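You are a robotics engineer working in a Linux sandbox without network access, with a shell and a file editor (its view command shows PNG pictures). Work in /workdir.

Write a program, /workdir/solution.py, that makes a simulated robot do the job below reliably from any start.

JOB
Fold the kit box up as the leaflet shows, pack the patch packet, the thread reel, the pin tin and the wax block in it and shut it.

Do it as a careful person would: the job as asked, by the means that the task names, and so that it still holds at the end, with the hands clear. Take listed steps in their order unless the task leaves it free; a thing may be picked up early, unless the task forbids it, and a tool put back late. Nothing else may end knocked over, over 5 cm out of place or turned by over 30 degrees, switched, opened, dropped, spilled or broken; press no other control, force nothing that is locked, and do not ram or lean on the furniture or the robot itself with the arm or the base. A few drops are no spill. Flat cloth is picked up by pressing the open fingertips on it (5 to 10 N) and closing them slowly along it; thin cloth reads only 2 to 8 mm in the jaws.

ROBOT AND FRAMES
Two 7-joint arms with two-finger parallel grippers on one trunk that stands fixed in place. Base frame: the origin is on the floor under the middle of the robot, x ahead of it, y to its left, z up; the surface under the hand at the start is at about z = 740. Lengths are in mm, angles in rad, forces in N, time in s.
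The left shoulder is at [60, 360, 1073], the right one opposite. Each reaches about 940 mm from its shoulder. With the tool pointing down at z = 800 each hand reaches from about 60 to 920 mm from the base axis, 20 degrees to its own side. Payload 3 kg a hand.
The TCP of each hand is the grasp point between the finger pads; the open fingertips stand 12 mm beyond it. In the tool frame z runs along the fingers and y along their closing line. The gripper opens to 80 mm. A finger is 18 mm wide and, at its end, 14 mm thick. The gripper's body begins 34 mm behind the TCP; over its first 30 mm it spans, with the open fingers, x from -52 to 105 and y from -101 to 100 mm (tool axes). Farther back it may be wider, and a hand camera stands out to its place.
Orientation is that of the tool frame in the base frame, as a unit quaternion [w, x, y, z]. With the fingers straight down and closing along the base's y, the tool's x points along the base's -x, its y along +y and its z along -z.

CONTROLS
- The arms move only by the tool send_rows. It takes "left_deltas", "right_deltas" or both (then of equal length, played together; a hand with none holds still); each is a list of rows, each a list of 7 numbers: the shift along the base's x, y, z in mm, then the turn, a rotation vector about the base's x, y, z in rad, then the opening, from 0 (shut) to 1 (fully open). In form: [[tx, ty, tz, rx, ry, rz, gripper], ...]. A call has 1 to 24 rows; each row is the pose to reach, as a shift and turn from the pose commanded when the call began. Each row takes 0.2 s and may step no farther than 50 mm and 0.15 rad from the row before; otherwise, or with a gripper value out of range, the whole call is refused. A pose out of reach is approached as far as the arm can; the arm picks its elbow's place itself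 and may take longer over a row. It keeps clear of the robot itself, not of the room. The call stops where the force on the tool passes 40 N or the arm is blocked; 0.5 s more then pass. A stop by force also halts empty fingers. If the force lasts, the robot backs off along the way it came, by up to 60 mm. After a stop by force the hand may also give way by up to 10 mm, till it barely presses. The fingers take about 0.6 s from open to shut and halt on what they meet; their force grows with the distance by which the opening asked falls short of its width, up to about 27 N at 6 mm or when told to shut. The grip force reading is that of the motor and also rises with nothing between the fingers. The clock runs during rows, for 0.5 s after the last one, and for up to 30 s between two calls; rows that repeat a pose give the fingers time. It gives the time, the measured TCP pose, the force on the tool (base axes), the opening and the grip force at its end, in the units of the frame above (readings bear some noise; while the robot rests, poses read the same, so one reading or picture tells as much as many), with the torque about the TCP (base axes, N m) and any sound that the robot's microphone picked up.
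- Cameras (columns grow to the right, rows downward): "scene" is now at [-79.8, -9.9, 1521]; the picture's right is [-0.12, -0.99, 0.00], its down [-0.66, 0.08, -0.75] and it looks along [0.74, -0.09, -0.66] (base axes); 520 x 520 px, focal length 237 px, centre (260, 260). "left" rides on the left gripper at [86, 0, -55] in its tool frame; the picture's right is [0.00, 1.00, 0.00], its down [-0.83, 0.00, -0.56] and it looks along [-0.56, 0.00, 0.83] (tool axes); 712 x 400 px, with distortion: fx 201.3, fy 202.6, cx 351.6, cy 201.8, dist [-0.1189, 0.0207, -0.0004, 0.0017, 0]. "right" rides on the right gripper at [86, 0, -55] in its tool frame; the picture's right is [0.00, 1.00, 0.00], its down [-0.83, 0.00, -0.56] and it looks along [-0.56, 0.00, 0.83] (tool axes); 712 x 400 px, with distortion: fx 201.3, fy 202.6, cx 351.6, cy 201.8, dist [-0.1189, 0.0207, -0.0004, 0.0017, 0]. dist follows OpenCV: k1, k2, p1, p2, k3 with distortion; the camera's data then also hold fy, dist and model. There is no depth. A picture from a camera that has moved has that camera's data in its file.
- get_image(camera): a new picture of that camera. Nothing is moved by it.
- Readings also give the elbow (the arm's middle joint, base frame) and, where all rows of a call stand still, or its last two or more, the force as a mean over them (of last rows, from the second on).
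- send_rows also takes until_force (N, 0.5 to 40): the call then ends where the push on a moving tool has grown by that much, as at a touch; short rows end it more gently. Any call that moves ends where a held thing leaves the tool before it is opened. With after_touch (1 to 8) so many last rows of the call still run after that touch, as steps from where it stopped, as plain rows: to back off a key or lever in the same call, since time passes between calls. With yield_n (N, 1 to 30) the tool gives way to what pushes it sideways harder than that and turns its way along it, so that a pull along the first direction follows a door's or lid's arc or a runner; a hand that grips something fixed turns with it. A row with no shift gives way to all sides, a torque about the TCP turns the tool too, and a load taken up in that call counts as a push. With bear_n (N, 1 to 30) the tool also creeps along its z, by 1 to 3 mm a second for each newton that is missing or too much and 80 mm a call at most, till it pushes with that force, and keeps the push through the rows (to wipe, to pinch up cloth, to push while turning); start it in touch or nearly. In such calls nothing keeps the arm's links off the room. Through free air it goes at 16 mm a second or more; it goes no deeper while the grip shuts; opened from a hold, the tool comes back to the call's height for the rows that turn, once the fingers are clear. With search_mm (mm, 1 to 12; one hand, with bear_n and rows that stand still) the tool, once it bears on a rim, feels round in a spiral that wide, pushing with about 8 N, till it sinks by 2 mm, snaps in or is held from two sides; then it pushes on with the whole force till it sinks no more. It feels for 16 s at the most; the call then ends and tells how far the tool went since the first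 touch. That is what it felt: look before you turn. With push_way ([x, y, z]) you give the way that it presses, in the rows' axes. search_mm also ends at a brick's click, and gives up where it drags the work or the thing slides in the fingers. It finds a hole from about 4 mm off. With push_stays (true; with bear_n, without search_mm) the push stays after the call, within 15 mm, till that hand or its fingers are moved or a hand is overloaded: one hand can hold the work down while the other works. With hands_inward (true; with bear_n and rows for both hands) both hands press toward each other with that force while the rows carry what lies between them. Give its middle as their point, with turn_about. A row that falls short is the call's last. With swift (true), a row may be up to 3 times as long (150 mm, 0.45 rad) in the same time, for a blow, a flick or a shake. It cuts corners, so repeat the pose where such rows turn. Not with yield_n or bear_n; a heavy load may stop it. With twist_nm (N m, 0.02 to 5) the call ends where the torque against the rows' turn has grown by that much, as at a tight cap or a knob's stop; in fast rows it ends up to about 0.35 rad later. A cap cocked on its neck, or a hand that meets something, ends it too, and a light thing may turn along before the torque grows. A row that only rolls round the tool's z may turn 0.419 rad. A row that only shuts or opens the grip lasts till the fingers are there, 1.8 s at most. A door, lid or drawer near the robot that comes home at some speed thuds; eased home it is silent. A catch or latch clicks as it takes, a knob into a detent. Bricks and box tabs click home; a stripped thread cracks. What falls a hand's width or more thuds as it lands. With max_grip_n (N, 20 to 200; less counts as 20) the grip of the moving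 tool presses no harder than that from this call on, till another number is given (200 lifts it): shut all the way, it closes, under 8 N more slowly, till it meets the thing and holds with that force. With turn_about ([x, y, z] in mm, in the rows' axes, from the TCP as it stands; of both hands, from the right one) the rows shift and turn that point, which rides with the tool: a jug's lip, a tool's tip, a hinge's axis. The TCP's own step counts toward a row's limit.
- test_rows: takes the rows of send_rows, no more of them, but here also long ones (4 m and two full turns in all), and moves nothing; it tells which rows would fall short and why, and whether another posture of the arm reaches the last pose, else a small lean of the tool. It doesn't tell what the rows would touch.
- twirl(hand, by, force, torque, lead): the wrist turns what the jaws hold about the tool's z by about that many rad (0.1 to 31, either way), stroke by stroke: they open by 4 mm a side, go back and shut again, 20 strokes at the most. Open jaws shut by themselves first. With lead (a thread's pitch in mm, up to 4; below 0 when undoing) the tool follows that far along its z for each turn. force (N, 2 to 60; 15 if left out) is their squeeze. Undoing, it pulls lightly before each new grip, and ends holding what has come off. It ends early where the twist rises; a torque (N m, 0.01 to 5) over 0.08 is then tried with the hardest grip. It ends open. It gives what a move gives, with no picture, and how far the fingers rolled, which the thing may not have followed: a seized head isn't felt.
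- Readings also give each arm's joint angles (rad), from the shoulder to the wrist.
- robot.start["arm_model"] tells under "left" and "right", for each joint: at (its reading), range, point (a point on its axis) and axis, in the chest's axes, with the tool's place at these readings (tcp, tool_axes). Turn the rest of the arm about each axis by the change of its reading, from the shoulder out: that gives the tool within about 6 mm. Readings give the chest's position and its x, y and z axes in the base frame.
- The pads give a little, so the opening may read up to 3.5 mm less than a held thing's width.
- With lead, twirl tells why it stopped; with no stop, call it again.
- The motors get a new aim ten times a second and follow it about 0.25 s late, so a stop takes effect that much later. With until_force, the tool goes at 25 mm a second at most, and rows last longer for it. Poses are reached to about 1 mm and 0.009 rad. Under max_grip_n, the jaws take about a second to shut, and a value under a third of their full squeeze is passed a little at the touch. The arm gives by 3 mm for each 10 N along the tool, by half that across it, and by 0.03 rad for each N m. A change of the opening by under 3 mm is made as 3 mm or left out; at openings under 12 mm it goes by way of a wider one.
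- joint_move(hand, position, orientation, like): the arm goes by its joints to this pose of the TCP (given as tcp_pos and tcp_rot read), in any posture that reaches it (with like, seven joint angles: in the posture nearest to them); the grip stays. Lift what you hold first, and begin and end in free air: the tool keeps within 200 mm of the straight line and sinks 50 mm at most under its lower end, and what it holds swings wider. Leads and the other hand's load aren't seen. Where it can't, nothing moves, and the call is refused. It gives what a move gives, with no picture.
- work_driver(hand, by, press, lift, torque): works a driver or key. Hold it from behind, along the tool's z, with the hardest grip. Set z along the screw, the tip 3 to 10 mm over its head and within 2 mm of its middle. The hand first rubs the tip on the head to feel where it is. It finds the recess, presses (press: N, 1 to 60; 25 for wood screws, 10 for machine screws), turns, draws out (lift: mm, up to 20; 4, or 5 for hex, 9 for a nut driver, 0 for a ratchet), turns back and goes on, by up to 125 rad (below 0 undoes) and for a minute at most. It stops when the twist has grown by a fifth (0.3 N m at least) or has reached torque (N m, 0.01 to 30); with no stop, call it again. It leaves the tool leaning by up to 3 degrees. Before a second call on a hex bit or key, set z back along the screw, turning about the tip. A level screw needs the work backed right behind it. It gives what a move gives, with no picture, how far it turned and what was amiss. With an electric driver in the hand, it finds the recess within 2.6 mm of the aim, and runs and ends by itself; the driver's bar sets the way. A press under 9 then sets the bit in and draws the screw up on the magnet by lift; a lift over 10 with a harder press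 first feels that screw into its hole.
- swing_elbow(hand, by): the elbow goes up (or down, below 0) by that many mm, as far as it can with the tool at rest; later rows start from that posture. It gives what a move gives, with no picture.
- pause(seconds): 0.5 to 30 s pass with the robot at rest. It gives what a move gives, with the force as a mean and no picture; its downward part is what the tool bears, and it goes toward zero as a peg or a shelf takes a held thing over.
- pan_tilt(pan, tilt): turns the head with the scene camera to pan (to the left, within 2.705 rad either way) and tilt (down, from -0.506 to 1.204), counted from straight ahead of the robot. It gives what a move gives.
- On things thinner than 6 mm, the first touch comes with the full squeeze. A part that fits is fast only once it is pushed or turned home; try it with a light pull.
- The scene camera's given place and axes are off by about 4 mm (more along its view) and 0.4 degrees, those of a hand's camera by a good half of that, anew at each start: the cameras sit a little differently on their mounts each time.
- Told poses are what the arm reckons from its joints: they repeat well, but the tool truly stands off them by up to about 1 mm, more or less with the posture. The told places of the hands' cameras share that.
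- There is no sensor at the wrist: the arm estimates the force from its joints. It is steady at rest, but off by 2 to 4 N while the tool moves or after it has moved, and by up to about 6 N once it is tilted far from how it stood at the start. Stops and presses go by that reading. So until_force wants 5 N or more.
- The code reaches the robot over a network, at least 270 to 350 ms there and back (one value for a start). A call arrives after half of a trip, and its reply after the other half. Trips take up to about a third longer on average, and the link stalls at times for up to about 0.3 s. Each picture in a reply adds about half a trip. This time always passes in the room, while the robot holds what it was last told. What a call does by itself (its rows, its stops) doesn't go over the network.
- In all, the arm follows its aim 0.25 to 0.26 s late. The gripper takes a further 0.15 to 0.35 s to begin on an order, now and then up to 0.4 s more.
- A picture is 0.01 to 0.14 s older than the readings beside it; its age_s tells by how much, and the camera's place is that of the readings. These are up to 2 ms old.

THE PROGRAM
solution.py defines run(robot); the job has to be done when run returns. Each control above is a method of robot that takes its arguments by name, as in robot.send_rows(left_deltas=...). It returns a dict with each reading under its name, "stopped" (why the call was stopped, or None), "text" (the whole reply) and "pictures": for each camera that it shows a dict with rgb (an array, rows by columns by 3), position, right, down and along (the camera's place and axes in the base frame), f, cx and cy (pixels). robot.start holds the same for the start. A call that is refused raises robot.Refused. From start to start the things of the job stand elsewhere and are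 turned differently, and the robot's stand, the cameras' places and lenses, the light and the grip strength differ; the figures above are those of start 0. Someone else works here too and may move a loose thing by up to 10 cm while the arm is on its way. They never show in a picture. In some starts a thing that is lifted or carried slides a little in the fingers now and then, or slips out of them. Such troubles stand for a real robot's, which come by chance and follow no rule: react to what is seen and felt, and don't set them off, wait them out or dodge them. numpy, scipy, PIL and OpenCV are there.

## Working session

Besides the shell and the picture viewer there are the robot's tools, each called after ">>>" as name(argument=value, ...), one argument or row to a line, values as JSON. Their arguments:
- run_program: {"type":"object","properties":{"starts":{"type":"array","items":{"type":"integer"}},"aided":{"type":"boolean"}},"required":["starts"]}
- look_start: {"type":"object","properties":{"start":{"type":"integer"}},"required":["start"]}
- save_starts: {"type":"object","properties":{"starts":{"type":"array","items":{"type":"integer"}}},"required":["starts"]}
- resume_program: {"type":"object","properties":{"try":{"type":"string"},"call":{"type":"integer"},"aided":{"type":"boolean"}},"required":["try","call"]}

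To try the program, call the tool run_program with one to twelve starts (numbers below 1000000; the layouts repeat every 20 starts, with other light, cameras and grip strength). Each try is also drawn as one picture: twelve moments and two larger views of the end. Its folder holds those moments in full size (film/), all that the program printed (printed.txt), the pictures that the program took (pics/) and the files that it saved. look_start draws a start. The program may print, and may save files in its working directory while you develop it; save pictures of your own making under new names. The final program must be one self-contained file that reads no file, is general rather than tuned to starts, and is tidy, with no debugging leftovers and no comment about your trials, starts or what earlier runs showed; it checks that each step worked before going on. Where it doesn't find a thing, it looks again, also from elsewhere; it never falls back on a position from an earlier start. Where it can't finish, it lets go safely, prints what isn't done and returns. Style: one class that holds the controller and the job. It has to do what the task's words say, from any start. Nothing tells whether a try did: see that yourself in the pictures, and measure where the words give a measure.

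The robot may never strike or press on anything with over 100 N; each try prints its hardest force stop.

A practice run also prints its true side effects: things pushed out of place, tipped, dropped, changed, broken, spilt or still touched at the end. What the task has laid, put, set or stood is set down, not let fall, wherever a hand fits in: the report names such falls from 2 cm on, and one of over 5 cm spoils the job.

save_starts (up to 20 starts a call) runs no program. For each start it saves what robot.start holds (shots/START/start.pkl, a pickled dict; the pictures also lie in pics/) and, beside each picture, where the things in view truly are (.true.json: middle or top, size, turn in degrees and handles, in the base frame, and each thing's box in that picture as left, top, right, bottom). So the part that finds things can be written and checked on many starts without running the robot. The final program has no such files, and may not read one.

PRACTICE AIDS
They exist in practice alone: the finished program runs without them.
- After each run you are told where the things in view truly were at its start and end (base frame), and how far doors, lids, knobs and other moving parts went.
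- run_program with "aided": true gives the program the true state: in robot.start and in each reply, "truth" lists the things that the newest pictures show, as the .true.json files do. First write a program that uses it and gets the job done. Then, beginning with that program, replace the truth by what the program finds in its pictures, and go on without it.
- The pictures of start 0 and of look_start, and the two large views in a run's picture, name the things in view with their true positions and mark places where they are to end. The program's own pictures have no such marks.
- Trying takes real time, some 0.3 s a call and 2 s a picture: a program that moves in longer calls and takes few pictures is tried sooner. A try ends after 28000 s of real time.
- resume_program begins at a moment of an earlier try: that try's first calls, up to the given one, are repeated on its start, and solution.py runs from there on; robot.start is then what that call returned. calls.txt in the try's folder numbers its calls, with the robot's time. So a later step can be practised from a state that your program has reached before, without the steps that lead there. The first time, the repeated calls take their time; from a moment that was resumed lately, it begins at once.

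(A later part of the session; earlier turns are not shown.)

>>> run_program(
  starts=[70,71,72,73,74,75,76,77,78,79],
)

```text
start 70: the program ran to its end; ended at 1320 s after 627 calls; force stops 0; side effects: none; picture: runs/081_start70/film.png
truly, at the start (base frame, mm): kit box middle [600.0, -53.0, 741.0], turned 161.0 degrees; patch packet middle [672.0, 293.0, 750.0], turned 21.0 degrees; kit box inside top [599.0, -55.0, 743.0], turned 161.0 degrees; thread reel middle [442.0, 164.0, 754.0], turned -60.0 degrees; pin tin middle [540.0, 354.0, 749.0], turned -16.0 degrees; wax block middle [595.0, 202.0, 749.0], turned -26.0 degrees; kit box back wall middle [565.0, -155.0, 741.0], turned to -0.0 degrees (shut 90.0, open 0.0); kit box left back ear middle [671.0, -191.0, 741.0], turned to 0.0 degrees (shut 90.0, open 0.0); kit box left side middle [706.0, -90.0, 741.0], turned to 0.0 degrees (shut 90.0, open 0.0); kit box lid middle [532.0, -251.0, 741.0], turned to 0.0 degrees (shut 90.0, open 0.0); kit box left lid wing middle [627.0, -287.0, 741.0], turned to 0.0 degrees (shut 90.0, open 0.0); kit box right back ear middle [459.0, -118.0, 741.0], turned to 0.0 degrees (shut 90.0, open 0.0); kit box right side middle [494.0, -17.0, 741.0], turned to 0.0 degrees (shut 90.0, open 0.0); kit box right lid wing middle [435.0, -221.0, 741.0], turned to 0.0 degrees (shut 90.0, open 0.0); kit box front wall middle [635.0, 48.0, 741.0], turned to -0.0 degrees (shut 90.0, open 0.0); kit box left front ear middle [741.0, 12.0, 741.0], turned to -0.0 degrees (shut 90.0, open 0.0)
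truly, at the end (base frame, mm): folded teal t-shirt middle [444.0, 586.0, 791.0], turned -90.0 degrees; folded teal t-shirt middle [446.0, 592.0, 771.0], turned -89.0 degrees; folded teal t-shirt middle [434.0, 586.0, 750.0], turned -91.0 degrees; cone dish middle [528.0, -558.0, 745.0], turned -90.0 degrees; felt pad middle [618.0, -558.0, 746.0], turned -90.0 degrees; cone dish middle [508.0, -643.0, 745.0], turned -90.0 degrees; mast middle [718.0, -568.0, 851.0], turned -90.0 degrees; felt pad middle [603.0, -638.0, 746.0], turned -90.0 degrees; mast middle [718.0, -618.0, 851.0], turned -90.0 degrees; kit box wall top middle [475.0, 126.0, 793.0], turned to 88.7 degrees (shut 90.0, open 0.0); kit box front wall middle [475.0, 129.0, 767.0], turned to 89.4 degrees (shut 90.0, open 0.0); kit box inner wall middle [475.0, 122.0, 768.0], turned to 90.5 degrees (shut 90.0, open 0.0); kit box lid flap middle [475.0, 118.0, 769.0], turned to 86.5 degrees (shut 90.0, open 0.0); cone dish middle [508.0, -728.0, 745.0], turned -90.0 degrees; felt pad middle [608.0, -718.0, 746.0], turned -90.0 degrees; rod block middle [718.0, -668.0, 758.0], turned -90.0 degrees
truly, parts that move: kit box back wall turns from 90 (shut) to 0 (open) degrees: -0 at the start, -1.9 to 90.5 on the way, 87.6 at the end; kit box left back ear turns from 90 (shut) to 0 (open) degrees: 0 at the start, -61.9 to 172 on the way, 89.6 at the end; kit box left side turns from 90 (shut) to 0 (open) degrees: 0 at the start, 0 to 155.7 on the way, 89.6 at the end; kit box lid turns from 90 (shut) to 0 (open) degrees: 0 at the start, -4 to 93.3 on the way, 93.3 at the end; kit box left lid wing turns from 90 (shut) to 0 (open) degrees: 0 at the start, 0 to 168.4 on the way, 89.9 at the end; kit box right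 back ear turns from 90 (shut) to 0 (open) degrees: 0 at the start, -69.4 to 172 on the way, 89.4 at the end; kit box right side turns from 90 (shut) to 0 (open) degrees: 0 at the start, 0 to 158 on the way, 89.6 at the end; kit box right lid wing turns from 90 (shut) to 0 (open) degrees: 0 at the start, 0 to 168.8 on the way, 92.6 at the end
The box is packed and shut.

start 71: the program ran to its end; ended at 1276 s after 590 calls; force stops 0; side effects: none; picture: runs/081_start71/film.png
truly, at the start (base frame, mm): kit box middle [587.0, -146.0, 741.0], turned -157.0 degrees; patch packet middle [818.0, 261.0, 750.0], turned -39.0 degrees; kit box inside top [587.0, -148.0, 743.0], turned -157.0 degrees; thread reel middle [658.0, 316.0, 754.0], turned -10.0 degrees; pin tin middle [732.0, 123.0, 749.0], turned 31.0 degrees; wax block middle [702.0, 197.0, 749.0], turned -52.0 degrees; kit box right side middle [484.0, -191.0, 741.0], turned to 0.0 degrees (shut 90.0, open 0.0); kit box front wall middle [544.0, -48.0, 741.0], turned to -0.0 degrees (shut 90.0, open 0.0); kit box back wall middle [630.0, -244.0, 741.0], turned to -0.0 degrees (shut 90.0, open 0.0); kit box wall top middle [533.0, -21.0, 741.0], turned to -0.0 degrees (shut 90.0, open 0.0); kit box left side middle [690.0, -101.0, 741.0], turned to 0.0 degrees (shut 90.0, open 0.0); kit box right front ear middle [441.0, -92.0, 741.0], turned to -0.0 degrees (shut 90.0, open 0.0); kit box right back ear middle [527.0, -289.0, 741.0], turned to 0.0 degrees (shut 90.0, open 0.0); kit box inner wall middle [521.0, 5.0, 741.0], turned to -0.0 degrees (shut 90.0, open 0.0); kit box left front ear middle [647.0, -3.0, 741.0], turned to -0.0 degrees (shut 90.0, open 0.0); kit box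 left back ear middle [732.0, -199.0, 741.0], turned to 0.0 degrees (shut 90.0, open 0.0)
truly, at the end (base frame, mm): folded teal t-shirt middle [494.0, 586.0, 791.0], turned -90.0 degrees; folded teal t-shirt middle [496.0, 592.0, 771.0], turned -89.0 degrees; folded teal t-shirt middle [484.0, 586.0, 750.0], turned -91.0 degrees; cone dish middle [578.0, -558.0, 745.0], turned -90.0 degrees; cone dish middle [558.0, -643.0, 745.0], turned -90.0 degrees; felt pad middle [668.0, -558.0, 746.0], turned -90.0 degrees; kit box wall top middle [477.0, 126.0, 793.0], turned to 88.6 degrees (shut 90.0, open 0.0); mast middle [768.0, -568.0, 851.0], turned -90.0 degrees; kit box front wall middle [477.0, 130.0, 767.0], turned to 89.4 degrees (shut 90.0, open 0.0); felt pad middle [653.0, -638.0, 746.0], turned -90.0 degrees; kit box inner wall middle [477.0, 122.0, 768.0], turned to 90.6 degrees (shut 90.0, open 0.0); kit box lid flap middle [477.0, 118.0, 771.0], turned to 87.2 degrees (shut 90.0, open 0.0); mast middle [768.0, -618.0, 851.0], turned -90.0 degrees; cone dish middle [558.0, -728.0, 745.0], turned -90.0 degrees; felt pad middle [658.0, -718.0, 746.0], turned -90.0 degrees; kit box lid middle [478.0, 41.0, 792.0], turned to 92.5 degrees (shut 90.0, open 0.0)
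truly, parts that move: kit box right side turns from 90 (shut) to 0 (open) degrees: 0 at the start, 0 to 157.7 on the way, 89.5 at the end; kit box front wall turns from 90 (shut) to 0 (open) degrees: -0 at the start, -0.5 to 90.5 on the way, 89.4 at the end; kit box back wall turns from 90 (shut) to 0 (open) degrees: -0 at the start, -1.9 to 90.5 on the way, 87.5 at the end; kit box wall top turns from 90 (shut) to 0 (open) degrees: -0 at the start, -0.1 to 98 on the way, 88.6 at the end; kit box left side turns from 90 (shut) to 0 (open) degrees: 0 at the start, 0 to 157.5 on the way, 89.5 at the end; kit box right front ear turns from 90 (shut) to 0 (open) degrees: -0 at the start, -68.4 to 160.1 on the way, 89.6 at the end; kit box right back ear turns from 90 (shut) to 0 (open) degrees: 0 at the start, -68.4 to 172 on the way, 89.4 at the end; kit box inner wall turns from 90 (shut) to 0 (open) degrees: -0 at the start, -0 to 110 on the way, 90.6 at the end
The box is packed and shut.

start 72: the program ran to its end; ended at 1409 s after 649 calls; force stops 0; side effects: none; picture: runs/081_start72/film.png
truly, at the start (base frame, mm): kit box middle [591.0, -235.0, 741.0], turned 127.0 degrees; patch packet middle [759.0, 102.0, 750.0], turned -50.0 degrees; kit box inside top [590.0, -236.0, 743.0], turned 127.0 degrees; thread reel middle [444.0, -36.0, 754.0], turned -137.0 degrees; pin tin middle [644.0, 123.0, 749.0], turned -84.0 degrees; wax block middle [505.0, 79.0, 749.0], turned 90.0 degrees; kit box back wall middle [505.0, -300.0, 741.0], turned to -0.0 degrees (shut 90.0, open 0.0); kit box right side middle [524.0, -145.0, 741.0], turned to 0.0 degrees (shut 90.0, open 0.0); kit box right back ear middle [438.0, -209.0, 741.0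], turned to 0.0 degrees (shut 90.0, open 0.0); kit box front wall middle [677.0, -171.0, 741.0], turned to -0.0 degrees (shut 90.0, open 0.0); kit box left side middle [658.0, -325.0, 741.0], turned to 0.0 degrees (shut 90.0, open 0.0); kit box right front ear middle [610.0, -81.0, 741.0], turned to -0.0 degrees (shut 90.0, open 0.0); kit box left back ear middle [572.0, -389.0, 741.0], turned to 0.0 degrees (shut 90.0, open 0.0); kit box lid middle [423.0, -361.0, 741.0], turned to 0.0 degrees (shut 90.0, open 0.0); kit box right lid wing middle [360.0, -281.0, 741.0], turned to 0.0 degrees (shut 90.0, open 0.0); kit box wall top middle [700.0, -154.0, 741.0], turned to -0.0 degrees (shut 90.0, open 0.0)
truly, at the end (base frame, mm): folded teal t-shirt middle [494.0, 436.0, 791.0], turned -90.0 degrees; folded teal t-shirt middle [496.0, 442.0, 771.0], turned -89.0 degrees; folded teal t-shirt middle [484.0, 436.0, 750.0], turned -91.0 degrees; kit box wall top middle [469.0, 128.0, 793.0], turned to 88.5 degrees (shut 90.0, open 0.0); kit box front wall middle [469.0, 131.0, 767.0], turned to 89.4 degrees (shut 90.0, open 0.0); kit box inner wall middle [469.0, 124.0, 768.0], turned to 90.7 degrees (shut 90.0, open 0.0); kit box lid flap middle [469.0, 119.0, 771.0], turned to 87.0 degrees (shut 90.0, open 0.0); cone dish middle [578.0, -708.0, 745.0], turned -90.0 degrees; felt pad middle [668.0, -708.0, 746.0], turned -90.0 degrees; kit box lid middle [471.0, 42.0, 792.0], turned to 92.7 degrees (shut 90.0, open 0.0); kit box right lid wing middle [390.0, 43.0, 773.0], turned to 92.7 degrees (shut 90.0, open 0.0); kit box right side middle [384.0, 47.0, 767.0], turned to 89.6 degrees (shut 90.0, open 0.0)
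truly, parts that move: kit box back wall turns from 90 (shut) to 0 (open) degrees: -0 at the start, -2 to 90.5 on the way, 87.5 at the end; kit box right side turns from 90 (shut) to 0 (open) degrees: 0 at the start, 0 to 158.2 on the way, 89.6 at the end; kit box right back ear turns from 90 (shut) to 0 (open) degrees: 0 at the start, -69.8 to 172 on the way, 89.4 at the end; kit box front wall turns from 90 (shut) to 0 (open) degrees: -0 at the start, -0.3 to 90.5 on the way, 89.4 at the end; kit box left side turns from 90 (shut) to 0 (open) degrees: 0 at the start, 0 to 156.2 on the way, 89.6 at the end; kit box right front ear turns from 90 (shut) to 0 (open) degrees: -0 at the start, -69.9 to 161.1 on the way, 89.6 at the end; kit box left back ear turns from 90 (shut) to 0 (open) degrees: 0 at the start, -63.7 to 172 on the way, 89.6 at the end; kit box lid turns from 90 (shut) to 0 (open) degrees: 0 at the start, -4.1 to 92.7 on the way, 92.7 at the end
The box is packed and shut.

start 73: the program ran to its end; ended at 1223 s after 581 calls; force stops 0; side effects: none; picture: runs/081_start73/film.png
truly, at the start (base frame, mm): kit box middle [569.0, -270.0, 741.0], turned 146.0 degrees; patch packet middle [766.0, 135.0, 750.0], turned 143.0 degrees; kit box inside top [568.0, -271.0, 743.0], turned 146.0 degrees; thread reel middle [684.0, 18.0, 754.0], turned -34.0 degrees; pin tin middle [578.0, 71.0, 749.0], turned -53.0 degrees; wax block middle [604.0, -14.0, 749.0], turned 155.0 degrees; kit box back wall middle [509.0, -359.0, 741.0], turned to -0.0 degrees (shut 90.0, open 0.0); kit box left back ear middle [602.0, -421.0, 741.0], turned to 0.0 degrees (shut 90.0, open 0.0); kit box left side middle [662.0, -333.0, 741.0],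 turned to 0.0 degrees (shut 90.0, open 0.0); kit box lid middle [451.0, -443.0, 741.0], turned to 0.0 degrees (shut 90.0, open 0.0); kit box left lid wing middle [534.0, -503.0, 741.0], turned to 0.0 degrees (shut 90.0, open 0.0); kit box right back ear middle [416.0, -296.0, 741.0], turned to 0.0 degrees (shut 90.0, open 0.0); kit box right side middle [476.0, -207.0, 741.0], turned to 0.0 degrees (shut 90.0, open 0.0); kit box front wall middle [629.0, -181.0, 741.0], turned to -0.0 degrees (shut 90.0, open 0.0); kit box left front ear middle [722.0, -244.0, 741.0], turned to -0.0 degrees (shut 90.0, open 0.0); kit box right lid wing middle [365.0, -389.0, 741.0], turned to 0.0 degrees (shut 90.0, open 0.0)
truly, at the end (base frame, mm): kit box middle [476.0, 48.0, 741.0], turned -179.0 degrees; patch packet middle [504.0, 101.0, 789.0], turned 91.0 degrees; kit box inside top [476.0, 46.0, 743.0], turned -179.0 degrees; thread reel middle [660.0, 100.0, 754.0], turned -37.0 degrees; pin tin middle [640.0, 220.0, 749.0], turned -53.0 degrees; wax block middle [741.0, -1.0, 749.0], turned 154.0 degrees; folded teal t-shirt middle [444.0, 436.0, 791.0], turned -90.0 degrees; folded teal t-shirt middle [446.0, 442.0, 771.0], turned -89.0 degrees; folded teal t-shirt middle [434.0, 436.0, 750.0], turned -91.0 degrees; kit box lid flap middle [479.0, -177.0, 897.0], turned to 72.0 degrees (shut 90.0, open 0.0); kit box lid middle [478.0, -128.0, 827.0], turned to 0.1 degrees (shut 90.0, open 0.0); kit box right lid wing middle [397.0, -119.0, 844.0], turned to 93.1 degrees (shut 90.0, open 0.0); kit box wall top middle [474.0, 127.0, 793.0], turned to 89.8 degrees (shut 90.0, open 0.0); kit box left lid wing middle [560.0, -116.0, 844.0], turned to 90.4 degrees (shut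 90.0, open 0.0); kit box front wall middle [474.0, 130.0, 767.0], turned to 89.4 degrees (shut 90.0, open 0.0); kit box inner wall middle [474.0, 123.0, 767.0], turned to 89.4 degrees (shut 90.0, open 0.0)
truly, parts that move: kit box back wall turns from 90 (shut) to 0 (open) degrees: -0 at the start, -1.7 to 90.2 on the way, 41.9 at the end; kit box left back ear turns from 90 (shut) to 0 (open) degrees: 0 at the start, -64.9 to 172 on the way, 91 at the end; kit box left side turns from 90 (shut) to 0 (open) degrees: 0 at the start, 0 to 156.6 on the way, 89.3 at the end; kit box lid turns from 90 (shut) to 0 (open) degrees: 0 at the start, -3.7 to 9.1 on the way, 0.1 at the end; kit box left lid wing turns from 90 (shut) to 0 (open) degrees: 0 at the start, 0 to 169.6 on the way, 90.4 at the end; kit box right back ear turns from 90 (shut) to 0 (open) degrees: 0 at the start, -68.6 to 172 on the way, 91.5 at the end; kit box right side turns from 90 (shut) to 0 (open) degrees: 0 at the start, 0 to 157.7 on the way, 89.3 at the end; kit box front wall turns from 90 (shut) to 0 (open) degrees: -0 at the start, -0.1 to 90.5 on the way, 89.4 at the end
pack patch packet: stopped in row 9 (left hand): the held thing left the tool; the commanded pose is now the measured one
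pack patch packet: the patch packet is not seen
pack patch packet: the patch packet is not seen
pack patch packet: the patch packet is not seen
pack patch packet: the patch packet is not seen
Not done: pack the patch packet, pack the thread reel, pack the pin tin, pack the wax block, shut the lid

start 74: the program ran to its end; ended at 1431 s after 681 calls; force stops 1, the hardest at 40 N; side effects: none; picture: runs/081_start74/film.png
truly, at the start (base frame, mm): kit box middle [567.0, -225.0, 741.0], turned 155.0 degrees; patch packet middle [696.0, 59.0, 750.0], turned 134.0 degrees; kit box inside top [566.0, -227.0, 743.0], turned 155.0 degrees; thread reel middle [755.0, 202.0, 754.0], turned -113.0 degrees; pin tin middle [515.0, 112.0, 749.0], turned 87.0 degrees; wax block middle [763.0, -80.0, 749.0], turned 91.0 degrees; kit box left side middle [669.0, -273.0, 741.0], turned to 0.0 degrees (shut 90.0, open 0.0); kit box left back ear middle [623.0, -370.0, 741.0], turned to 0.0 degrees (shut 90.0, open 0.0); kit box back wall middle [521.0, -323.0, 741.0], turned to -0.0 degrees (shut 90.0, open 0.0); kit box left front ear middle [714.0, -176.0, 741.0], turned to -0.0 degrees (shut 90.0, open 0.0); kit box front wall middle [613.0, -128.0, 741.0], turned to -0.0 degrees (shut 90.0, open 0.0); kit box left lid wing middle [569.0, -461.0, 741.0], turned to 0.0 degrees (shut 90.0, open 0.0); kit box inner wall middle [637.0, -77.0, 741.0], turned to -0.0 degrees (shut 90.0, open 0.0); kit box lid middle [478.0, -415.0, 741.0], turned to 0.0 degrees (shut 90.0, open 0.0); kit box right side middle [466.0, -178.0, 741.0], turned to 0.0 degrees (shut 90.0, open 0.0); kit box wall top middle [625.0, -102.0, 741.0], turned to -0.0 degrees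 (shut 90.0, open 0.0)
truly, at the end (base frame, mm): folded teal t-shirt middle [494.0, 486.0, 791.0], turned -90.0 degrees; folded teal t-shirt middle [496.0, 492.0, 771.0], turned -89.0 degrees; folded teal t-shirt middle [484.0, 486.0, 750.0], turned -91.0 degrees; cone dish middle [578.0, -658.0, 745.0], turned -90.0 degrees; kit box wall top middle [480.0, 128.0, 793.0], turned to 88.3 degrees (shut 90.0, open 0.0); kit box front wall middle [480.0, 131.0, 767.0], turned to 89.4 degrees (shut 90.0, open 0.0); kit box inner wall middle [480.0, 124.0, 768.0], turned to 90.9 degrees (shut 90.0, open 0.0); kit box lid flap middle [480.0, 119.0, 769.0], turned to 86.5 degrees (shut 90.0, open 0.0); felt pad middle [668.0, -658.0, 746.0], turned -90.0 degrees; cone dish middle [558.0, -743.0, 745.0], turned -90.0 degrees; kit box lid middle [481.0, 42.0, 791.0], turned to 93.3 degrees (shut 90.0, open 0.0); felt pad middle [653.0, -738.0, 746.0], turned -90.0 degrees; kit box right side middle [394.0, 48.0, 767.0], turned to 89.6 degrees (shut 90.0, open 0.0); kit box right lid wing middle [400.0, 44.0, 772.0], turned to 93.1 degrees (shut 90.0, open 0.0)
truly, parts that move: kit box left side turns from 90 (shut) to 0 (open) degrees: 0 at the start, 0 to 157.6 on the way, 89.6 at the end; kit box left back ear turns from 90 (shut) to 0 (open) degrees: 0 at the start, -68.1 to 172 on the way, 89.9 at the end; kit box back wall turns from 90 (shut) to 0 (open) degrees: -0 at the start, -1.9 to 90.5 on the way, 87.6 at the end; kit box left front ear turns from 90 (shut) to 0 (open) degrees: -0 at the start, -68.1 to 162.5 on the way, 89.6 at the end; kit box front wall turns from 90 (shut) to 0 (open) degrees: -0 at the start, -0.5 to 90.5 on the way, 89.4 at the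 end; kit box left lid wing turns from 90 (shut) to 0 (open) degrees: 0 at the start, 0 to 169.2 on the way, 90.3 at the end; kit box inner wall turns from 90 (shut) to 0 (open) degrees: -0 at the start, -0 to 110.5 on the way, 90.9 at the end; kit box lid turns from 90 (shut) to 0 (open) degrees: 0 at the start, -4.1 to 93.3 on the way, 93.3 at the end
turn_box : stopped in row 10 (right hand): the force on the tool passed its limit at 40 N (the readings are from after the stop); the commanded pose is now the measured one
The box is packed and shut.

start 75: the program ran to its end; ended at 1293 s after 587 calls; force stops 0; side effects: none; picture: runs/081_start75/film.png
truly, at the start (base frame, mm): kit box middle [553.0, -28.0, 741.0], turned -156.0 degrees; patch packet middle [810.0, 256.0, 750.0], turned 88.0 degrees; kit box inside top [554.0, -30.0, 743.0], turned -156.0 degrees; thread reel middle [479.0, 226.0, 754.0], turned 116.0 degrees; pin tin middle [660.0, 358.0, 749.0], turned 83.0 degrees; wax block middle [676.0, 179.0, 749.0], turned 19.0 degrees; kit box right back ear middle [495.0, -172.0, 741.0], turned to 0.0 degrees (shut 90.0, open 0.0); kit box right side middle [451.0, -74.0, 741.0], turned to 0.0 degrees (shut 90.0, open 0.0); kit box back wall middle [597.0, -126.0, 741.0], turned to -0.0 degrees (shut 90.0, open 0.0); folded teal t-shirt middle [444.0, 586.0, 791.0], turned -90.0 degrees; kit box right lid wing middle [547.0, -264.0, 741.0], turned to 0.0 degrees (shut 90.0, open 0.0); folded teal t-shirt middle [446.0, 592.0, 771.0], turned -89.0 degrees; kit box lid middle [639.0, -219.0, 741.0], turned to 0.0 degrees (shut 90.0, open 0.0); folded teal t-shirt middle [434.0, 586.0, 750.0], turned -91.0 degrees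; kit box right front ear middle [407.0, 24.0, 741.0], turned to -0.0 degrees (shut 90.0, open 0.0); kit box left back ear middle [699.0, -80.0, 741.0], turned to 0.0 degrees (shut 90.0, open 0.0)
truly, at the end (base frame, mm): folded teal t-shirt middle [444.0, 586.0, 791.0], turned -90.0 degrees; folded teal t-shirt middle [446.0, 592.0, 771.0], turned -89.0 degrees; folded teal t-shirt middle [434.0, 586.0, 750.0], turned -91.0 degrees; cone dish middle [528.0, -558.0, 745.0], turned -90.0 degrees; felt pad middle [618.0, -558.0, 746.0], turned -90.0 degrees; cone dish middle [508.0, -643.0, 745.0], turned -90.0 degrees; mast middle [718.0, -568.0, 851.0], turned -90.0 degrees; felt pad middle [603.0, -638.0, 746.0], turned -90.0 degrees; mast middle [718.0, -618.0, 851.0], turned -90.0 degrees; kit box wall top middle [473.0, 128.0, 793.0], turned to 88.7 degrees (shut 90.0, open 0.0); kit box front wall middle [473.0, 132.0, 767.0], turned to 89.4 degrees (shut 90.0, open 0.0); kit box inner wall middle [473.0, 125.0, 768.0], turned to 90.5 degrees (shut 90.0, open 0.0); cone dish middle [508.0, -728.0, 745.0], turned -90.0 degrees; felt pad middle [608.0, -718.0, 746.0], turned -90.0 degrees; rod block middle [718.0, -668.0, 758.0], turned -90.0 degrees; kit box lid middle [475.0, 43.0, 792.0], turned to 92.8 degrees (shut 90.0, open 0.0)
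truly, parts that move: kit box right back ear turns from 90 (shut) to 0 (open) degrees: 0 at the start, -68.8 to 172 on the way, 89.4 at the end; kit box right side turns from 90 (shut) to 0 (open) degrees: 0 at the start, 0 to 157.8 on the way, 89.5 at the end; kit box back wall turns from 90 (shut) to 0 (open) degrees: -0 at the start, -2.1 to 90.5 on the way, 87.6 at the end; kit box right lid wing turns from 90 (shut) to 0 (open) degrees: 0 at the start, 0 to 169.1 on the way, 93.8 at the end; kit box lid turns from 90 (shut) to 0 (open) degrees: 0 at the start, -4.2 to 92.8 on the way, 92.8 at the end; kit box right front ear turns from 90 (shut) to 0 (open) degrees: -0 at the start, -68.8 to 163.3 on the way, 89.6 at the end; kit box left back ear turns from 90 (shut) to 0 (open) degrees: 0 at the start, -68.1 to 172 on the way, 89.7 at the end; kit box front wall turns from 90 (shut) to 0 (open) degrees: -0 at the start, -0.1 to 90.5 on the way, 89.4 at the end
The box is packed and shut.

start 76: the program ran to its end; ended at 1341 s after 618 calls; force stops 0; side effects: none; picture: runs/081_start76/film.png
truly, at the start (base frame, mm): kit box middle [520.0, -172.0, 741.0], turned -146.0 degrees; patch packet middle [400.0, 95.0, 750.0], turned 79.0 degrees; kit box inside top [521.0, -174.0, 743.0], turned -146.0 degrees; thread reel middle [778.0, 104.0, 754.0], turned 102.0 degrees; pin tin middle [535.0, 119.0, 749.0], turned -164.0 degrees; wax block middle [520.0, 212.0, 749.0], turned -26.0 degrees; kit box left side middle [612.0, -109.0, 741.0], turned to 0.0 degrees (shut 90.0, open 0.0); kit box left back ear middle [673.0, -197.0, 741.0], turned to 0.0 degrees (shut 90.0, open 0.0); kit box back wall middle [581.0, -261.0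, 741.0], turned to -0.0 degrees (shut 90.0, open 0.0); kit box left front ear middle [551.0, -20.0, 741.0], turned to -0.0 degrees (shut 90.0, open 0.0); kit box front wall middle [459.0, -84.0, 741.0], turned to -0.0 degrees (shut 90.0, open 0.0); kit box wall top middle [443.0, -60.0, 741.0], turned to -0.0 degrees (shut 90.0, open 0.0); kit box right side middle [427.0, -236.0, 741.0], turned to 0.0 degrees (shut 90.0, open 0.0); kit box right back ear middle [488.0, -324.0, 741.0], turned to 0.0 degrees (shut 90.0, open 0.0); kit box inner wall middle [427.0, -36.0, 741.0], turned to -0.0 degrees (shut 90.0, open 0.0); kit box lid middle [638.0, -345.0, 741.0], turned to 0.0 degrees (shut 90.0, open 0.0)
truly, at the end (base frame, mm): folded teal t-shirt middle [444.0, 436.0, 791.0], turned -90.0 degrees; folded teal t-shirt middle [446.0, 442.0, 771.0], turned -89.0 degrees; folded teal t-shirt middle [434.0, 436.0, 750.0], turned -91.0 degrees; kit box wall top middle [472.0, 128.0, 793.0], turned to 88.8 degrees (shut 90.0, open 0.0); kit box front wall middle [472.0, 131.0, 767.0], turned to 89.4 degrees (shut 90.0, open 0.0); kit box inner wall middle [472.0, 124.0, 768.0], turned to 90.4 degrees (shut 90.0, open 0.0); cone dish middle [528.0, -708.0, 745.0], turned -90.0 degrees; kit box lid flap middle [473.0, 119.0, 771.0], turned to 87.1 degrees (shut 90.0, open 0.0); felt pad middle [618.0, -708.0, 746.0], turned -90.0 degrees; mast middle [718.0, -718.0, 851.0], turned -90.0 degrees; kit box lid middle [475.0, 42.0, 792.0], turned to 92.6 degrees (shut 90.0, open 0.0); cone dish middle [508.0, -793.0, 745.0], turned -90.0 degrees; kit box right lid wing middle [394.0, 42.0, 773.0], turned to 92.9 degrees (shut 90.0, open 0.0)
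truly, parts that move: kit box left side turns from 90 (shut) to 0 (open) degrees: 0 at the start, 0 to 156.2 on the way, 89.6 at the end; kit box left back ear turns from 90 (shut) to 0 (open) degrees: 0 at the start, -63.6 to 172 on the way, 90.1 at the end; kit box back wall turns from 90 (shut) to 0 (open) degrees: -0 at the start, -1.9 to 90.6 on the way, 87.6 at the end; kit box left front ear turns from 90 (shut) to 0 (open) degrees: -0 at the start, -63.6 to 158.9 on the way, 89.6 at the end; kit box front wall turns from 90 (shut) to 0 (open) degrees: -0 at the start, -0 to 90.5 on the way, 89.4 at the end; kit box wall top turns from 90 (shut) to 0 (open) degrees: -0 at the start, -0.1 to 98.1 on the way, 88.8 at the end; kit box right side turns from 90 (shut) to 0 (open) degrees: 0 at the start, 0 to 158.1 on the way, 89.6 at the end; kit box right back ear turns from 90 (shut) to 0 (open) degrees: 0 at the start, -69.6 to 172 on the way, 89.9 at the end
The box is packed and shut.

start 77: the program ran to its end; ended at 1415 s after 674 calls; force stops 1, the hardest at 45 N; side effects: none; picture: runs/081_start77/film.png
truly, at the start (base frame, mm): kit box middle [606.0, -115.0, 741.0], turned 161.0 degrees; patch packet middle [770.0, 181.0, 750.0], turned -88.0 degrees; kit box inside top [605.0, -117.0, 743.0], turned 161.0 degrees; thread reel middle [635.0, 187.0, 754.0], turned -86.0 degrees; pin tin middle [842.0, -86.0, 749.0], turned 161.0 degrees; wax block middle [687.0, 106.0, 749.0], turned 50.0 degrees; kit box back wall middle [570.0, -216.0, 741.0], turned to -0.0 degrees (shut 90.0, open 0.0); kit box left back ear middle [676.0, -253.0, 741.0], turned to 0.0 degrees (shut 90.0, open 0.0); kit box lid middle [536.0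, -312.0, 741.0], turned to 0.0 degrees (shut 90.0, open 0.0); kit box left lid wing middle [631.0, -349.0, 741.0], turned to 0.0 degrees (shut 90.0, open 0.0); kit box right back ear middle [465.0, -178.0, 741.0], turned to 0.0 degrees (shut 90.0, open 0.0); kit box left side middle [712.0, -152.0, 741.0], turned to 0.0 degrees (shut 90.0, open 0.0); kit box right lid wing middle [439.0, -282.0, 741.0], turned to 0.0 degrees (shut 90.0, open 0.0); kit box right side middle [500.0, -78.0, 741.0], turned to 0.0 degrees (shut 90.0, open 0.0); folded teal t-shirt middle [544.0, 436.0, 791.0], turned -90.0 degrees; kit box lid flap middle [504.0, -404.0, 741.0], turned to 0.0 degrees (shut 90.0, open 0.0)
truly, at the end (base frame, mm): folded teal t-shirt middle [544.0, 436.0, 791.0], turned -90.0 degrees; folded teal t-shirt middle [546.0, 442.0, 771.0], turned -89.0 degrees; folded teal t-shirt middle [534.0, 436.0, 750.0], turned -91.0 degrees; kit box wall top middle [476.0, 128.0, 793.0], turned to 88.2 degrees (shut 90.0, open 0.0); kit box front wall middle [476.0, 131.0, 767.0], turned to 89.4 degrees (shut 90.0, open 0.0); kit box inner wall middle [476.0, 124.0, 768.0], turned to 91.0 degrees (shut 90.0, open 0.0); kit box lid flap middle [476.0, 120.0, 770.0], turned to 86.9 degrees (shut 90.0, open 0.0); cone dish middle [628.0, -708.0, 745.0], turned -90.0 degrees; kit box lid middle [478.0, 42.0, 792.0], turned to 92.8 degrees (shut 90.0, open 0.0); kit box right side middle [391.0, 48.0, 767.0], turned to 89.6 degrees (shut 90.0, open 0.0); kit box right lid wing middle [397.0, 44.0, 772.0], turned to 93.5 degrees (shut 90.0, open 0.0)
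truly, parts that move: kit box back wall turns from 90 (shut) to 0 (open) degrees: -0 at the start, -1.8 to 90.5 on the way, 87.6 at the end; kit box left back ear turns from 90 (shut) to 0 (open) degrees: 0 at the start, -61.9 to 172 on the way, 89.7 at the end; kit box lid turns from 90 (shut) to 0 (open) degrees: 0 at the start, -3.8 to 92.8 on the way, 92.8 at the end; kit box left lid wing turns from 90 (shut) to 0 (open) degrees: 0 at the start, 0 to 169.1 on the way, 89.7 at the end; kit box right back ear turns from 90 (shut) to 0 (open) degrees: 0 at the start, -70.6 to 172 on the way, 89.6 at the end; kit box left side turns from 90 (shut) to 0 (open) degrees: 0 at the start, 0 to 155.7 on the way, 89.6 at the end; kit box right lid wing turns from 90 (shut) to 0 (open) degrees: 0 at the start, 0 to 169.9 on the way, 93.5 at the end; kit box right side turns from 90 (shut) to 0 (open) degrees: 0 at the start, 0 to 158.4 on the way, 89.6 at the end
pack wax block: the wax block has slid in the fingers
The box is packed and shut.

start 78: the program ran to its end; ended at 1340 s after 625 calls; force stops 0; side effects: none; picture: runs/081_start78/film.png
truly, at the start (base frame, mm): kit box middle [564.0, -88.0, 741.0], turned 155.0 degrees; patch packet middle [692.0, 237.0, 750.0], turned -77.0 degrees; kit box inside top [563.0, -89.0, 743.0], turned 155.0 degrees; thread reel middle [411.0, 159.0, 754.0], turned -73.0 degrees; pin tin middle [814.0, 211.0, 749.0], turned -23.0 degrees; wax block middle [604.0, 294.0, 749.0], turned 95.0 degrees; kit box back wall middle [519.0, -185.0, 741.0], turned to -0.0 degrees (shut 90.0, open 0.0); kit box right back ear middle [418.0, -137.0, 741.0], turned to 0.0 degrees (shut 90.0, open 0.0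); kit box right side middle [462.0, -40.0, 741.0], turned to 0.0 degrees (shut 90.0, open 0.0); kit box lid middle [476.0, -278.0, 741.0], turned to 0.0 degrees (shut 90.0, open 0.0); kit box left back ear middle [621.0, -232.0, 741.0], turned to 0.0 degrees (shut 90.0, open 0.0); kit box left side middle [666.0, -135.0, 741.0], turned to 0.0 degrees (shut 90.0, open 0.0); kit box right lid wing middle [382.0, -238.0, 741.0], turned to 0.0 degrees (shut 90.0, open 0.0); kit box front wall middle [609.0, 10.0, 741.0], turned to -0.0 degrees (shut 90.0, open 0.0); kit box right front ear middle [508.0, 57.0, 741.0], turned to -0.0 degrees (shut 90.0, open 0.0); kit box wall top middle [621.0, 36.0, 741.0], turned to -0.0 degrees (shut 90.0, open 0.0)
truly, at the end (base frame, mm): folded teal t-shirt middle [444.0, 586.0, 791.0], turned -90.0 degrees; folded teal t-shirt middle [446.0, 592.0, 771.0], turned -89.0 degrees; folded teal t-shirt middle [434.0, 586.0, 750.0], turned -91.0 degrees; cone dish middle [528.0, -558.0, 745.0], turned -90.0 degrees; felt pad middle [618.0, -558.0, 746.0], turned -90.0 degrees; cone dish middle [508.0, -643.0, 745.0], turned -90.0 degrees; mast middle [718.0, -568.0, 851.0], turned -90.0 degrees; felt pad middle [603.0, -638.0, 746.0], turned -90.0 degrees; mast middle [718.0, -618.0, 851.0], turned -90.0 degrees; kit box wall top middle [475.0, 128.0, 793.0], turned to 88.5 degrees (shut 90.0, open 0.0); kit box front wall middle [475.0, 131.0, 767.0], turned to 89.4 degrees (shut 90.0, open 0.0); kit box inner wall middle [475.0, 124.0, 768.0], turned to 90.7 degrees (shut 90.0, open 0.0); kit box lid flap middle [476.0, 120.0, 772.0], turned to 87.5 degrees (shut 90.0, open 0.0); cone dish middle [508.0, -728.0, 745.0], turned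 -90.0 degrees; felt pad middle [608.0, -718.0, 746.0], turned -90.0 degrees; rod block middle [718.0, -668.0, 758.0], turned -90.0 degrees
truly, parts that move: kit box back wall turns from 90 (shut) to 0 (open) degrees: -0 at the start, -1.9 to 90.5 on the way, 87.5 at the end; kit box right back ear turns from 90 (shut) to 0 (open) degrees: 0 at the start, -68.6 to 172 on the way, 89.5 at the end; kit box right side turns from 90 (shut) to 0 (open) degrees: 0 at the start, 0 to 157.7 on the way, 89.5 at the end; kit box lid turns from 90 (shut) to 0 (open) degrees: 0 at the start, -4 to 92.2 on the way, 92.2 at the end; kit box left back ear turns from 90 (shut) to 0 (open) degrees: 0 at the start, -68.1 to 172 on the way, 89.7 at the end; kit box left side turns from 90 (shut) to 0 (open) degrees: 0 at the start, 0 to 157.6 on the way, 89.5 at the end; kit box right lid wing turns from 90 (shut) to 0 (open) degrees: 0 at the start, 0 to 168.9 on the way, 93 at the end; kit box front wall turns from 90 (shut) to 0 (open) degrees: -0 at the start, -0.2 to 90.5 on the way, 89.4 at the end
The box is packed and shut.

start 79: the program ran to its end; ended at 1363 s after 627 calls; force stops 0; side effects: none; picture: runs/081_start79/film.png
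truly, at the start (base frame, mm): kit box middle [547.0, -131.0, 741.0], turned 154.0 degrees; patch packet middle [705.0, 174.0, 750.0], turned 154.0 degrees; kit box inside top [546.0, -133.0, 743.0], turned 154.0 degrees; thread reel middle [688.0, 60.0, 754.0], turned -122.0 degrees; pin tin middle [580.0, 129.0, 749.0], turned 110.0 degrees; wax block middle [430.0, 77.0, 749.0], turned 99.0 degrees; folded teal t-shirt middle [444.0, 436.0, 791.0], turned -90.0 degrees; folded teal t-shirt middle [446.0, 442.0, 771.0], turned -89.0 degrees; folded teal t-shirt middle [434.0, 436.0, 750.0], turned -91.0 degrees; kit box back wall middle [500.0, -228.0, 741.0], turned to -0.0 degrees (shut 90.0, open 0.0); kit box right side middle [446.0, -82.0, 741.0], turned to 0.0 degrees (shut 90.0, open 0.0); kit box right back ear middle [400.0, -178.0, 741.0], turned to 0.0 degrees (shut 90.0, open 0.0); kit box left side middle [648.0, -181.0, 741.0], turned to 0.0 degrees (shut 90.0, open 0.0); kit box front wall middle [594.0, -35.0, 741.0], turned to -0.0 degrees (shut 90.0, open 0.0); kit box left back ear middle [601.0, -277.0, 741.0], turned to 0.0 degrees (shut 90.0, open 0.0); kit box right front ear middle [494.0, 14.0, 741.0], turned to -0.0 degrees (shut 90.0, open 0.0)
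truly, at the end (base frame, mm): folded teal t-shirt middle [444.0, 436.0, 791.0], turned -90.0 degrees; folded teal t-shirt middle [446.0, 442.0, 771.0], turned -89.0 degrees; folded teal t-shirt middle [434.0, 436.0, 750.0], turned -91.0 degrees; kit box wall top middle [477.0, 126.0, 793.0], turned to 89.4 degrees (shut 90.0, open 0.0); kit box front wall middle [477.0, 130.0, 767.0], turned to 89.4 degrees (shut 90.0, open 0.0); cone dish middle [528.0, -708.0, 745.0], turned -90.0 degrees; kit box inner wall middle [477.0, 122.0, 767.0], turned to 89.8 degrees (shut 90.0, open 0.0); kit box lid flap middle [477.0, 118.0, 771.0], turned to 87.0 degrees (shut 90.0, open 0.0); felt pad middle [618.0, -708.0, 746.0], turned -90.0 degrees; mast middle [718.0, -718.0, 851.0], turned -90.0 degrees; kit box lid middle [479.0, 41.0, 792.0], turned to 92.7 degrees (shut 90.0, open 0.0); cone dish middle [508.0, -793.0, 745.0], turned -90.0 degrees; kit box right lid wing middle [398.0, 42.0, 772.0], turned to 93.1 degrees (shut 90.0, open 0.0); kit box right side middle [392.0, 46.0, 767.0], turned to 89.6 degrees (shut 90.0, open 0.0)
truly, parts that move: kit box back wall turns from 90 (shut) to 0 (open) degrees: -0 at the start, -1.9 to 90.5 on the way, 87.6 at the end; kit box right side turns from 90 (shut) to 0 (open) degrees: 0 at the start, 0 to 157.6 on the way, 89.6 at the end; kit box right back ear turns from 90 (shut) to 0 (open) degrees: 0 at the start, -68.2 to 172 on the way, 90 at the end; kit box left side turns from 90 (shut) to 0 (open) degrees: 0 at the start, 0 to 155.9 on the way, 89.6 at the end; kit box front wall turns from 90 (shut) to 0 (open) degrees: -0 at the start, -0.3 to 90.5 on the way, 89.4 at the end; kit box left back ear turns from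 90 (shut) to 0 (open) degrees: 0 at the start, -62.7 to 172 on the way, 90.1 at the end; kit box right front ear turns from 90 (shut) to 0 (open) degrees: -0 at the start, -68.2 to 163.3 on the way, 89.6 at the end; kit box lid turns from 90 (shut) to 0 (open) degrees: 0 at the start, -3.9 to 92.7 on the way, 92.7 at the end
The box is packed and shut.
```

```bash
cd /workdir && cat ends.py && python3 ends.py 081; ls runs/081_start73/pics | tail -25; grep -n -i "stop\|force" runs/081_start77/calls.txt | head; tail -5 runs/081_start77/calls.txt
```

```text
"""ends.py RUN : per start, the picture of the packed box and the last picture"""
import sys,glob,json,cv2,numpy as np
ims=[]
for d in sorted(glob.glob(f'runs/{sys.argv[1]}_*')):
    fs=sorted(glob.glob(d+'/pics/*_left.png'),key=lambda f:int(f.split('/')[-1].split('_')[0]))
    for f in (fs[-4],fs[-2]):
        im=cv2.imread(f)[0:260,200:512].copy(); im=cv2.convertScaleAbs(im,alpha=1.3)
        cv2.putText(im,d.split('start')[-1],(5,16),0,.55,(0,0,255),2); ims.append(im)
while len(ims)%4: ims.append(ims[0]*0)
cv2.imwrite('v/a.png',np.vstack([np.hstack(ims[i:i+4]) for i in range(0,len(ims),4)]))
603_left.png
608_left.json
608_left.png
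610_left.json
610_left.png
612_left.json
612_left.png
614_left.json
614_left.png
616_left.json
616_left.png
619_left.json
619_left.png
624_left.json
624_left.png
626_left.json
626_left.png
628_left.json
628_left.png
630_left.json
630_left.png
632_left.json
632_left.png
634_left.json
634_left.png
670 1401.4 s get_image
671 1405.6 s send_rows
672 1405.9 s get_image
673 1412.3 s send_rows
674 1414.4 s send_rows
```

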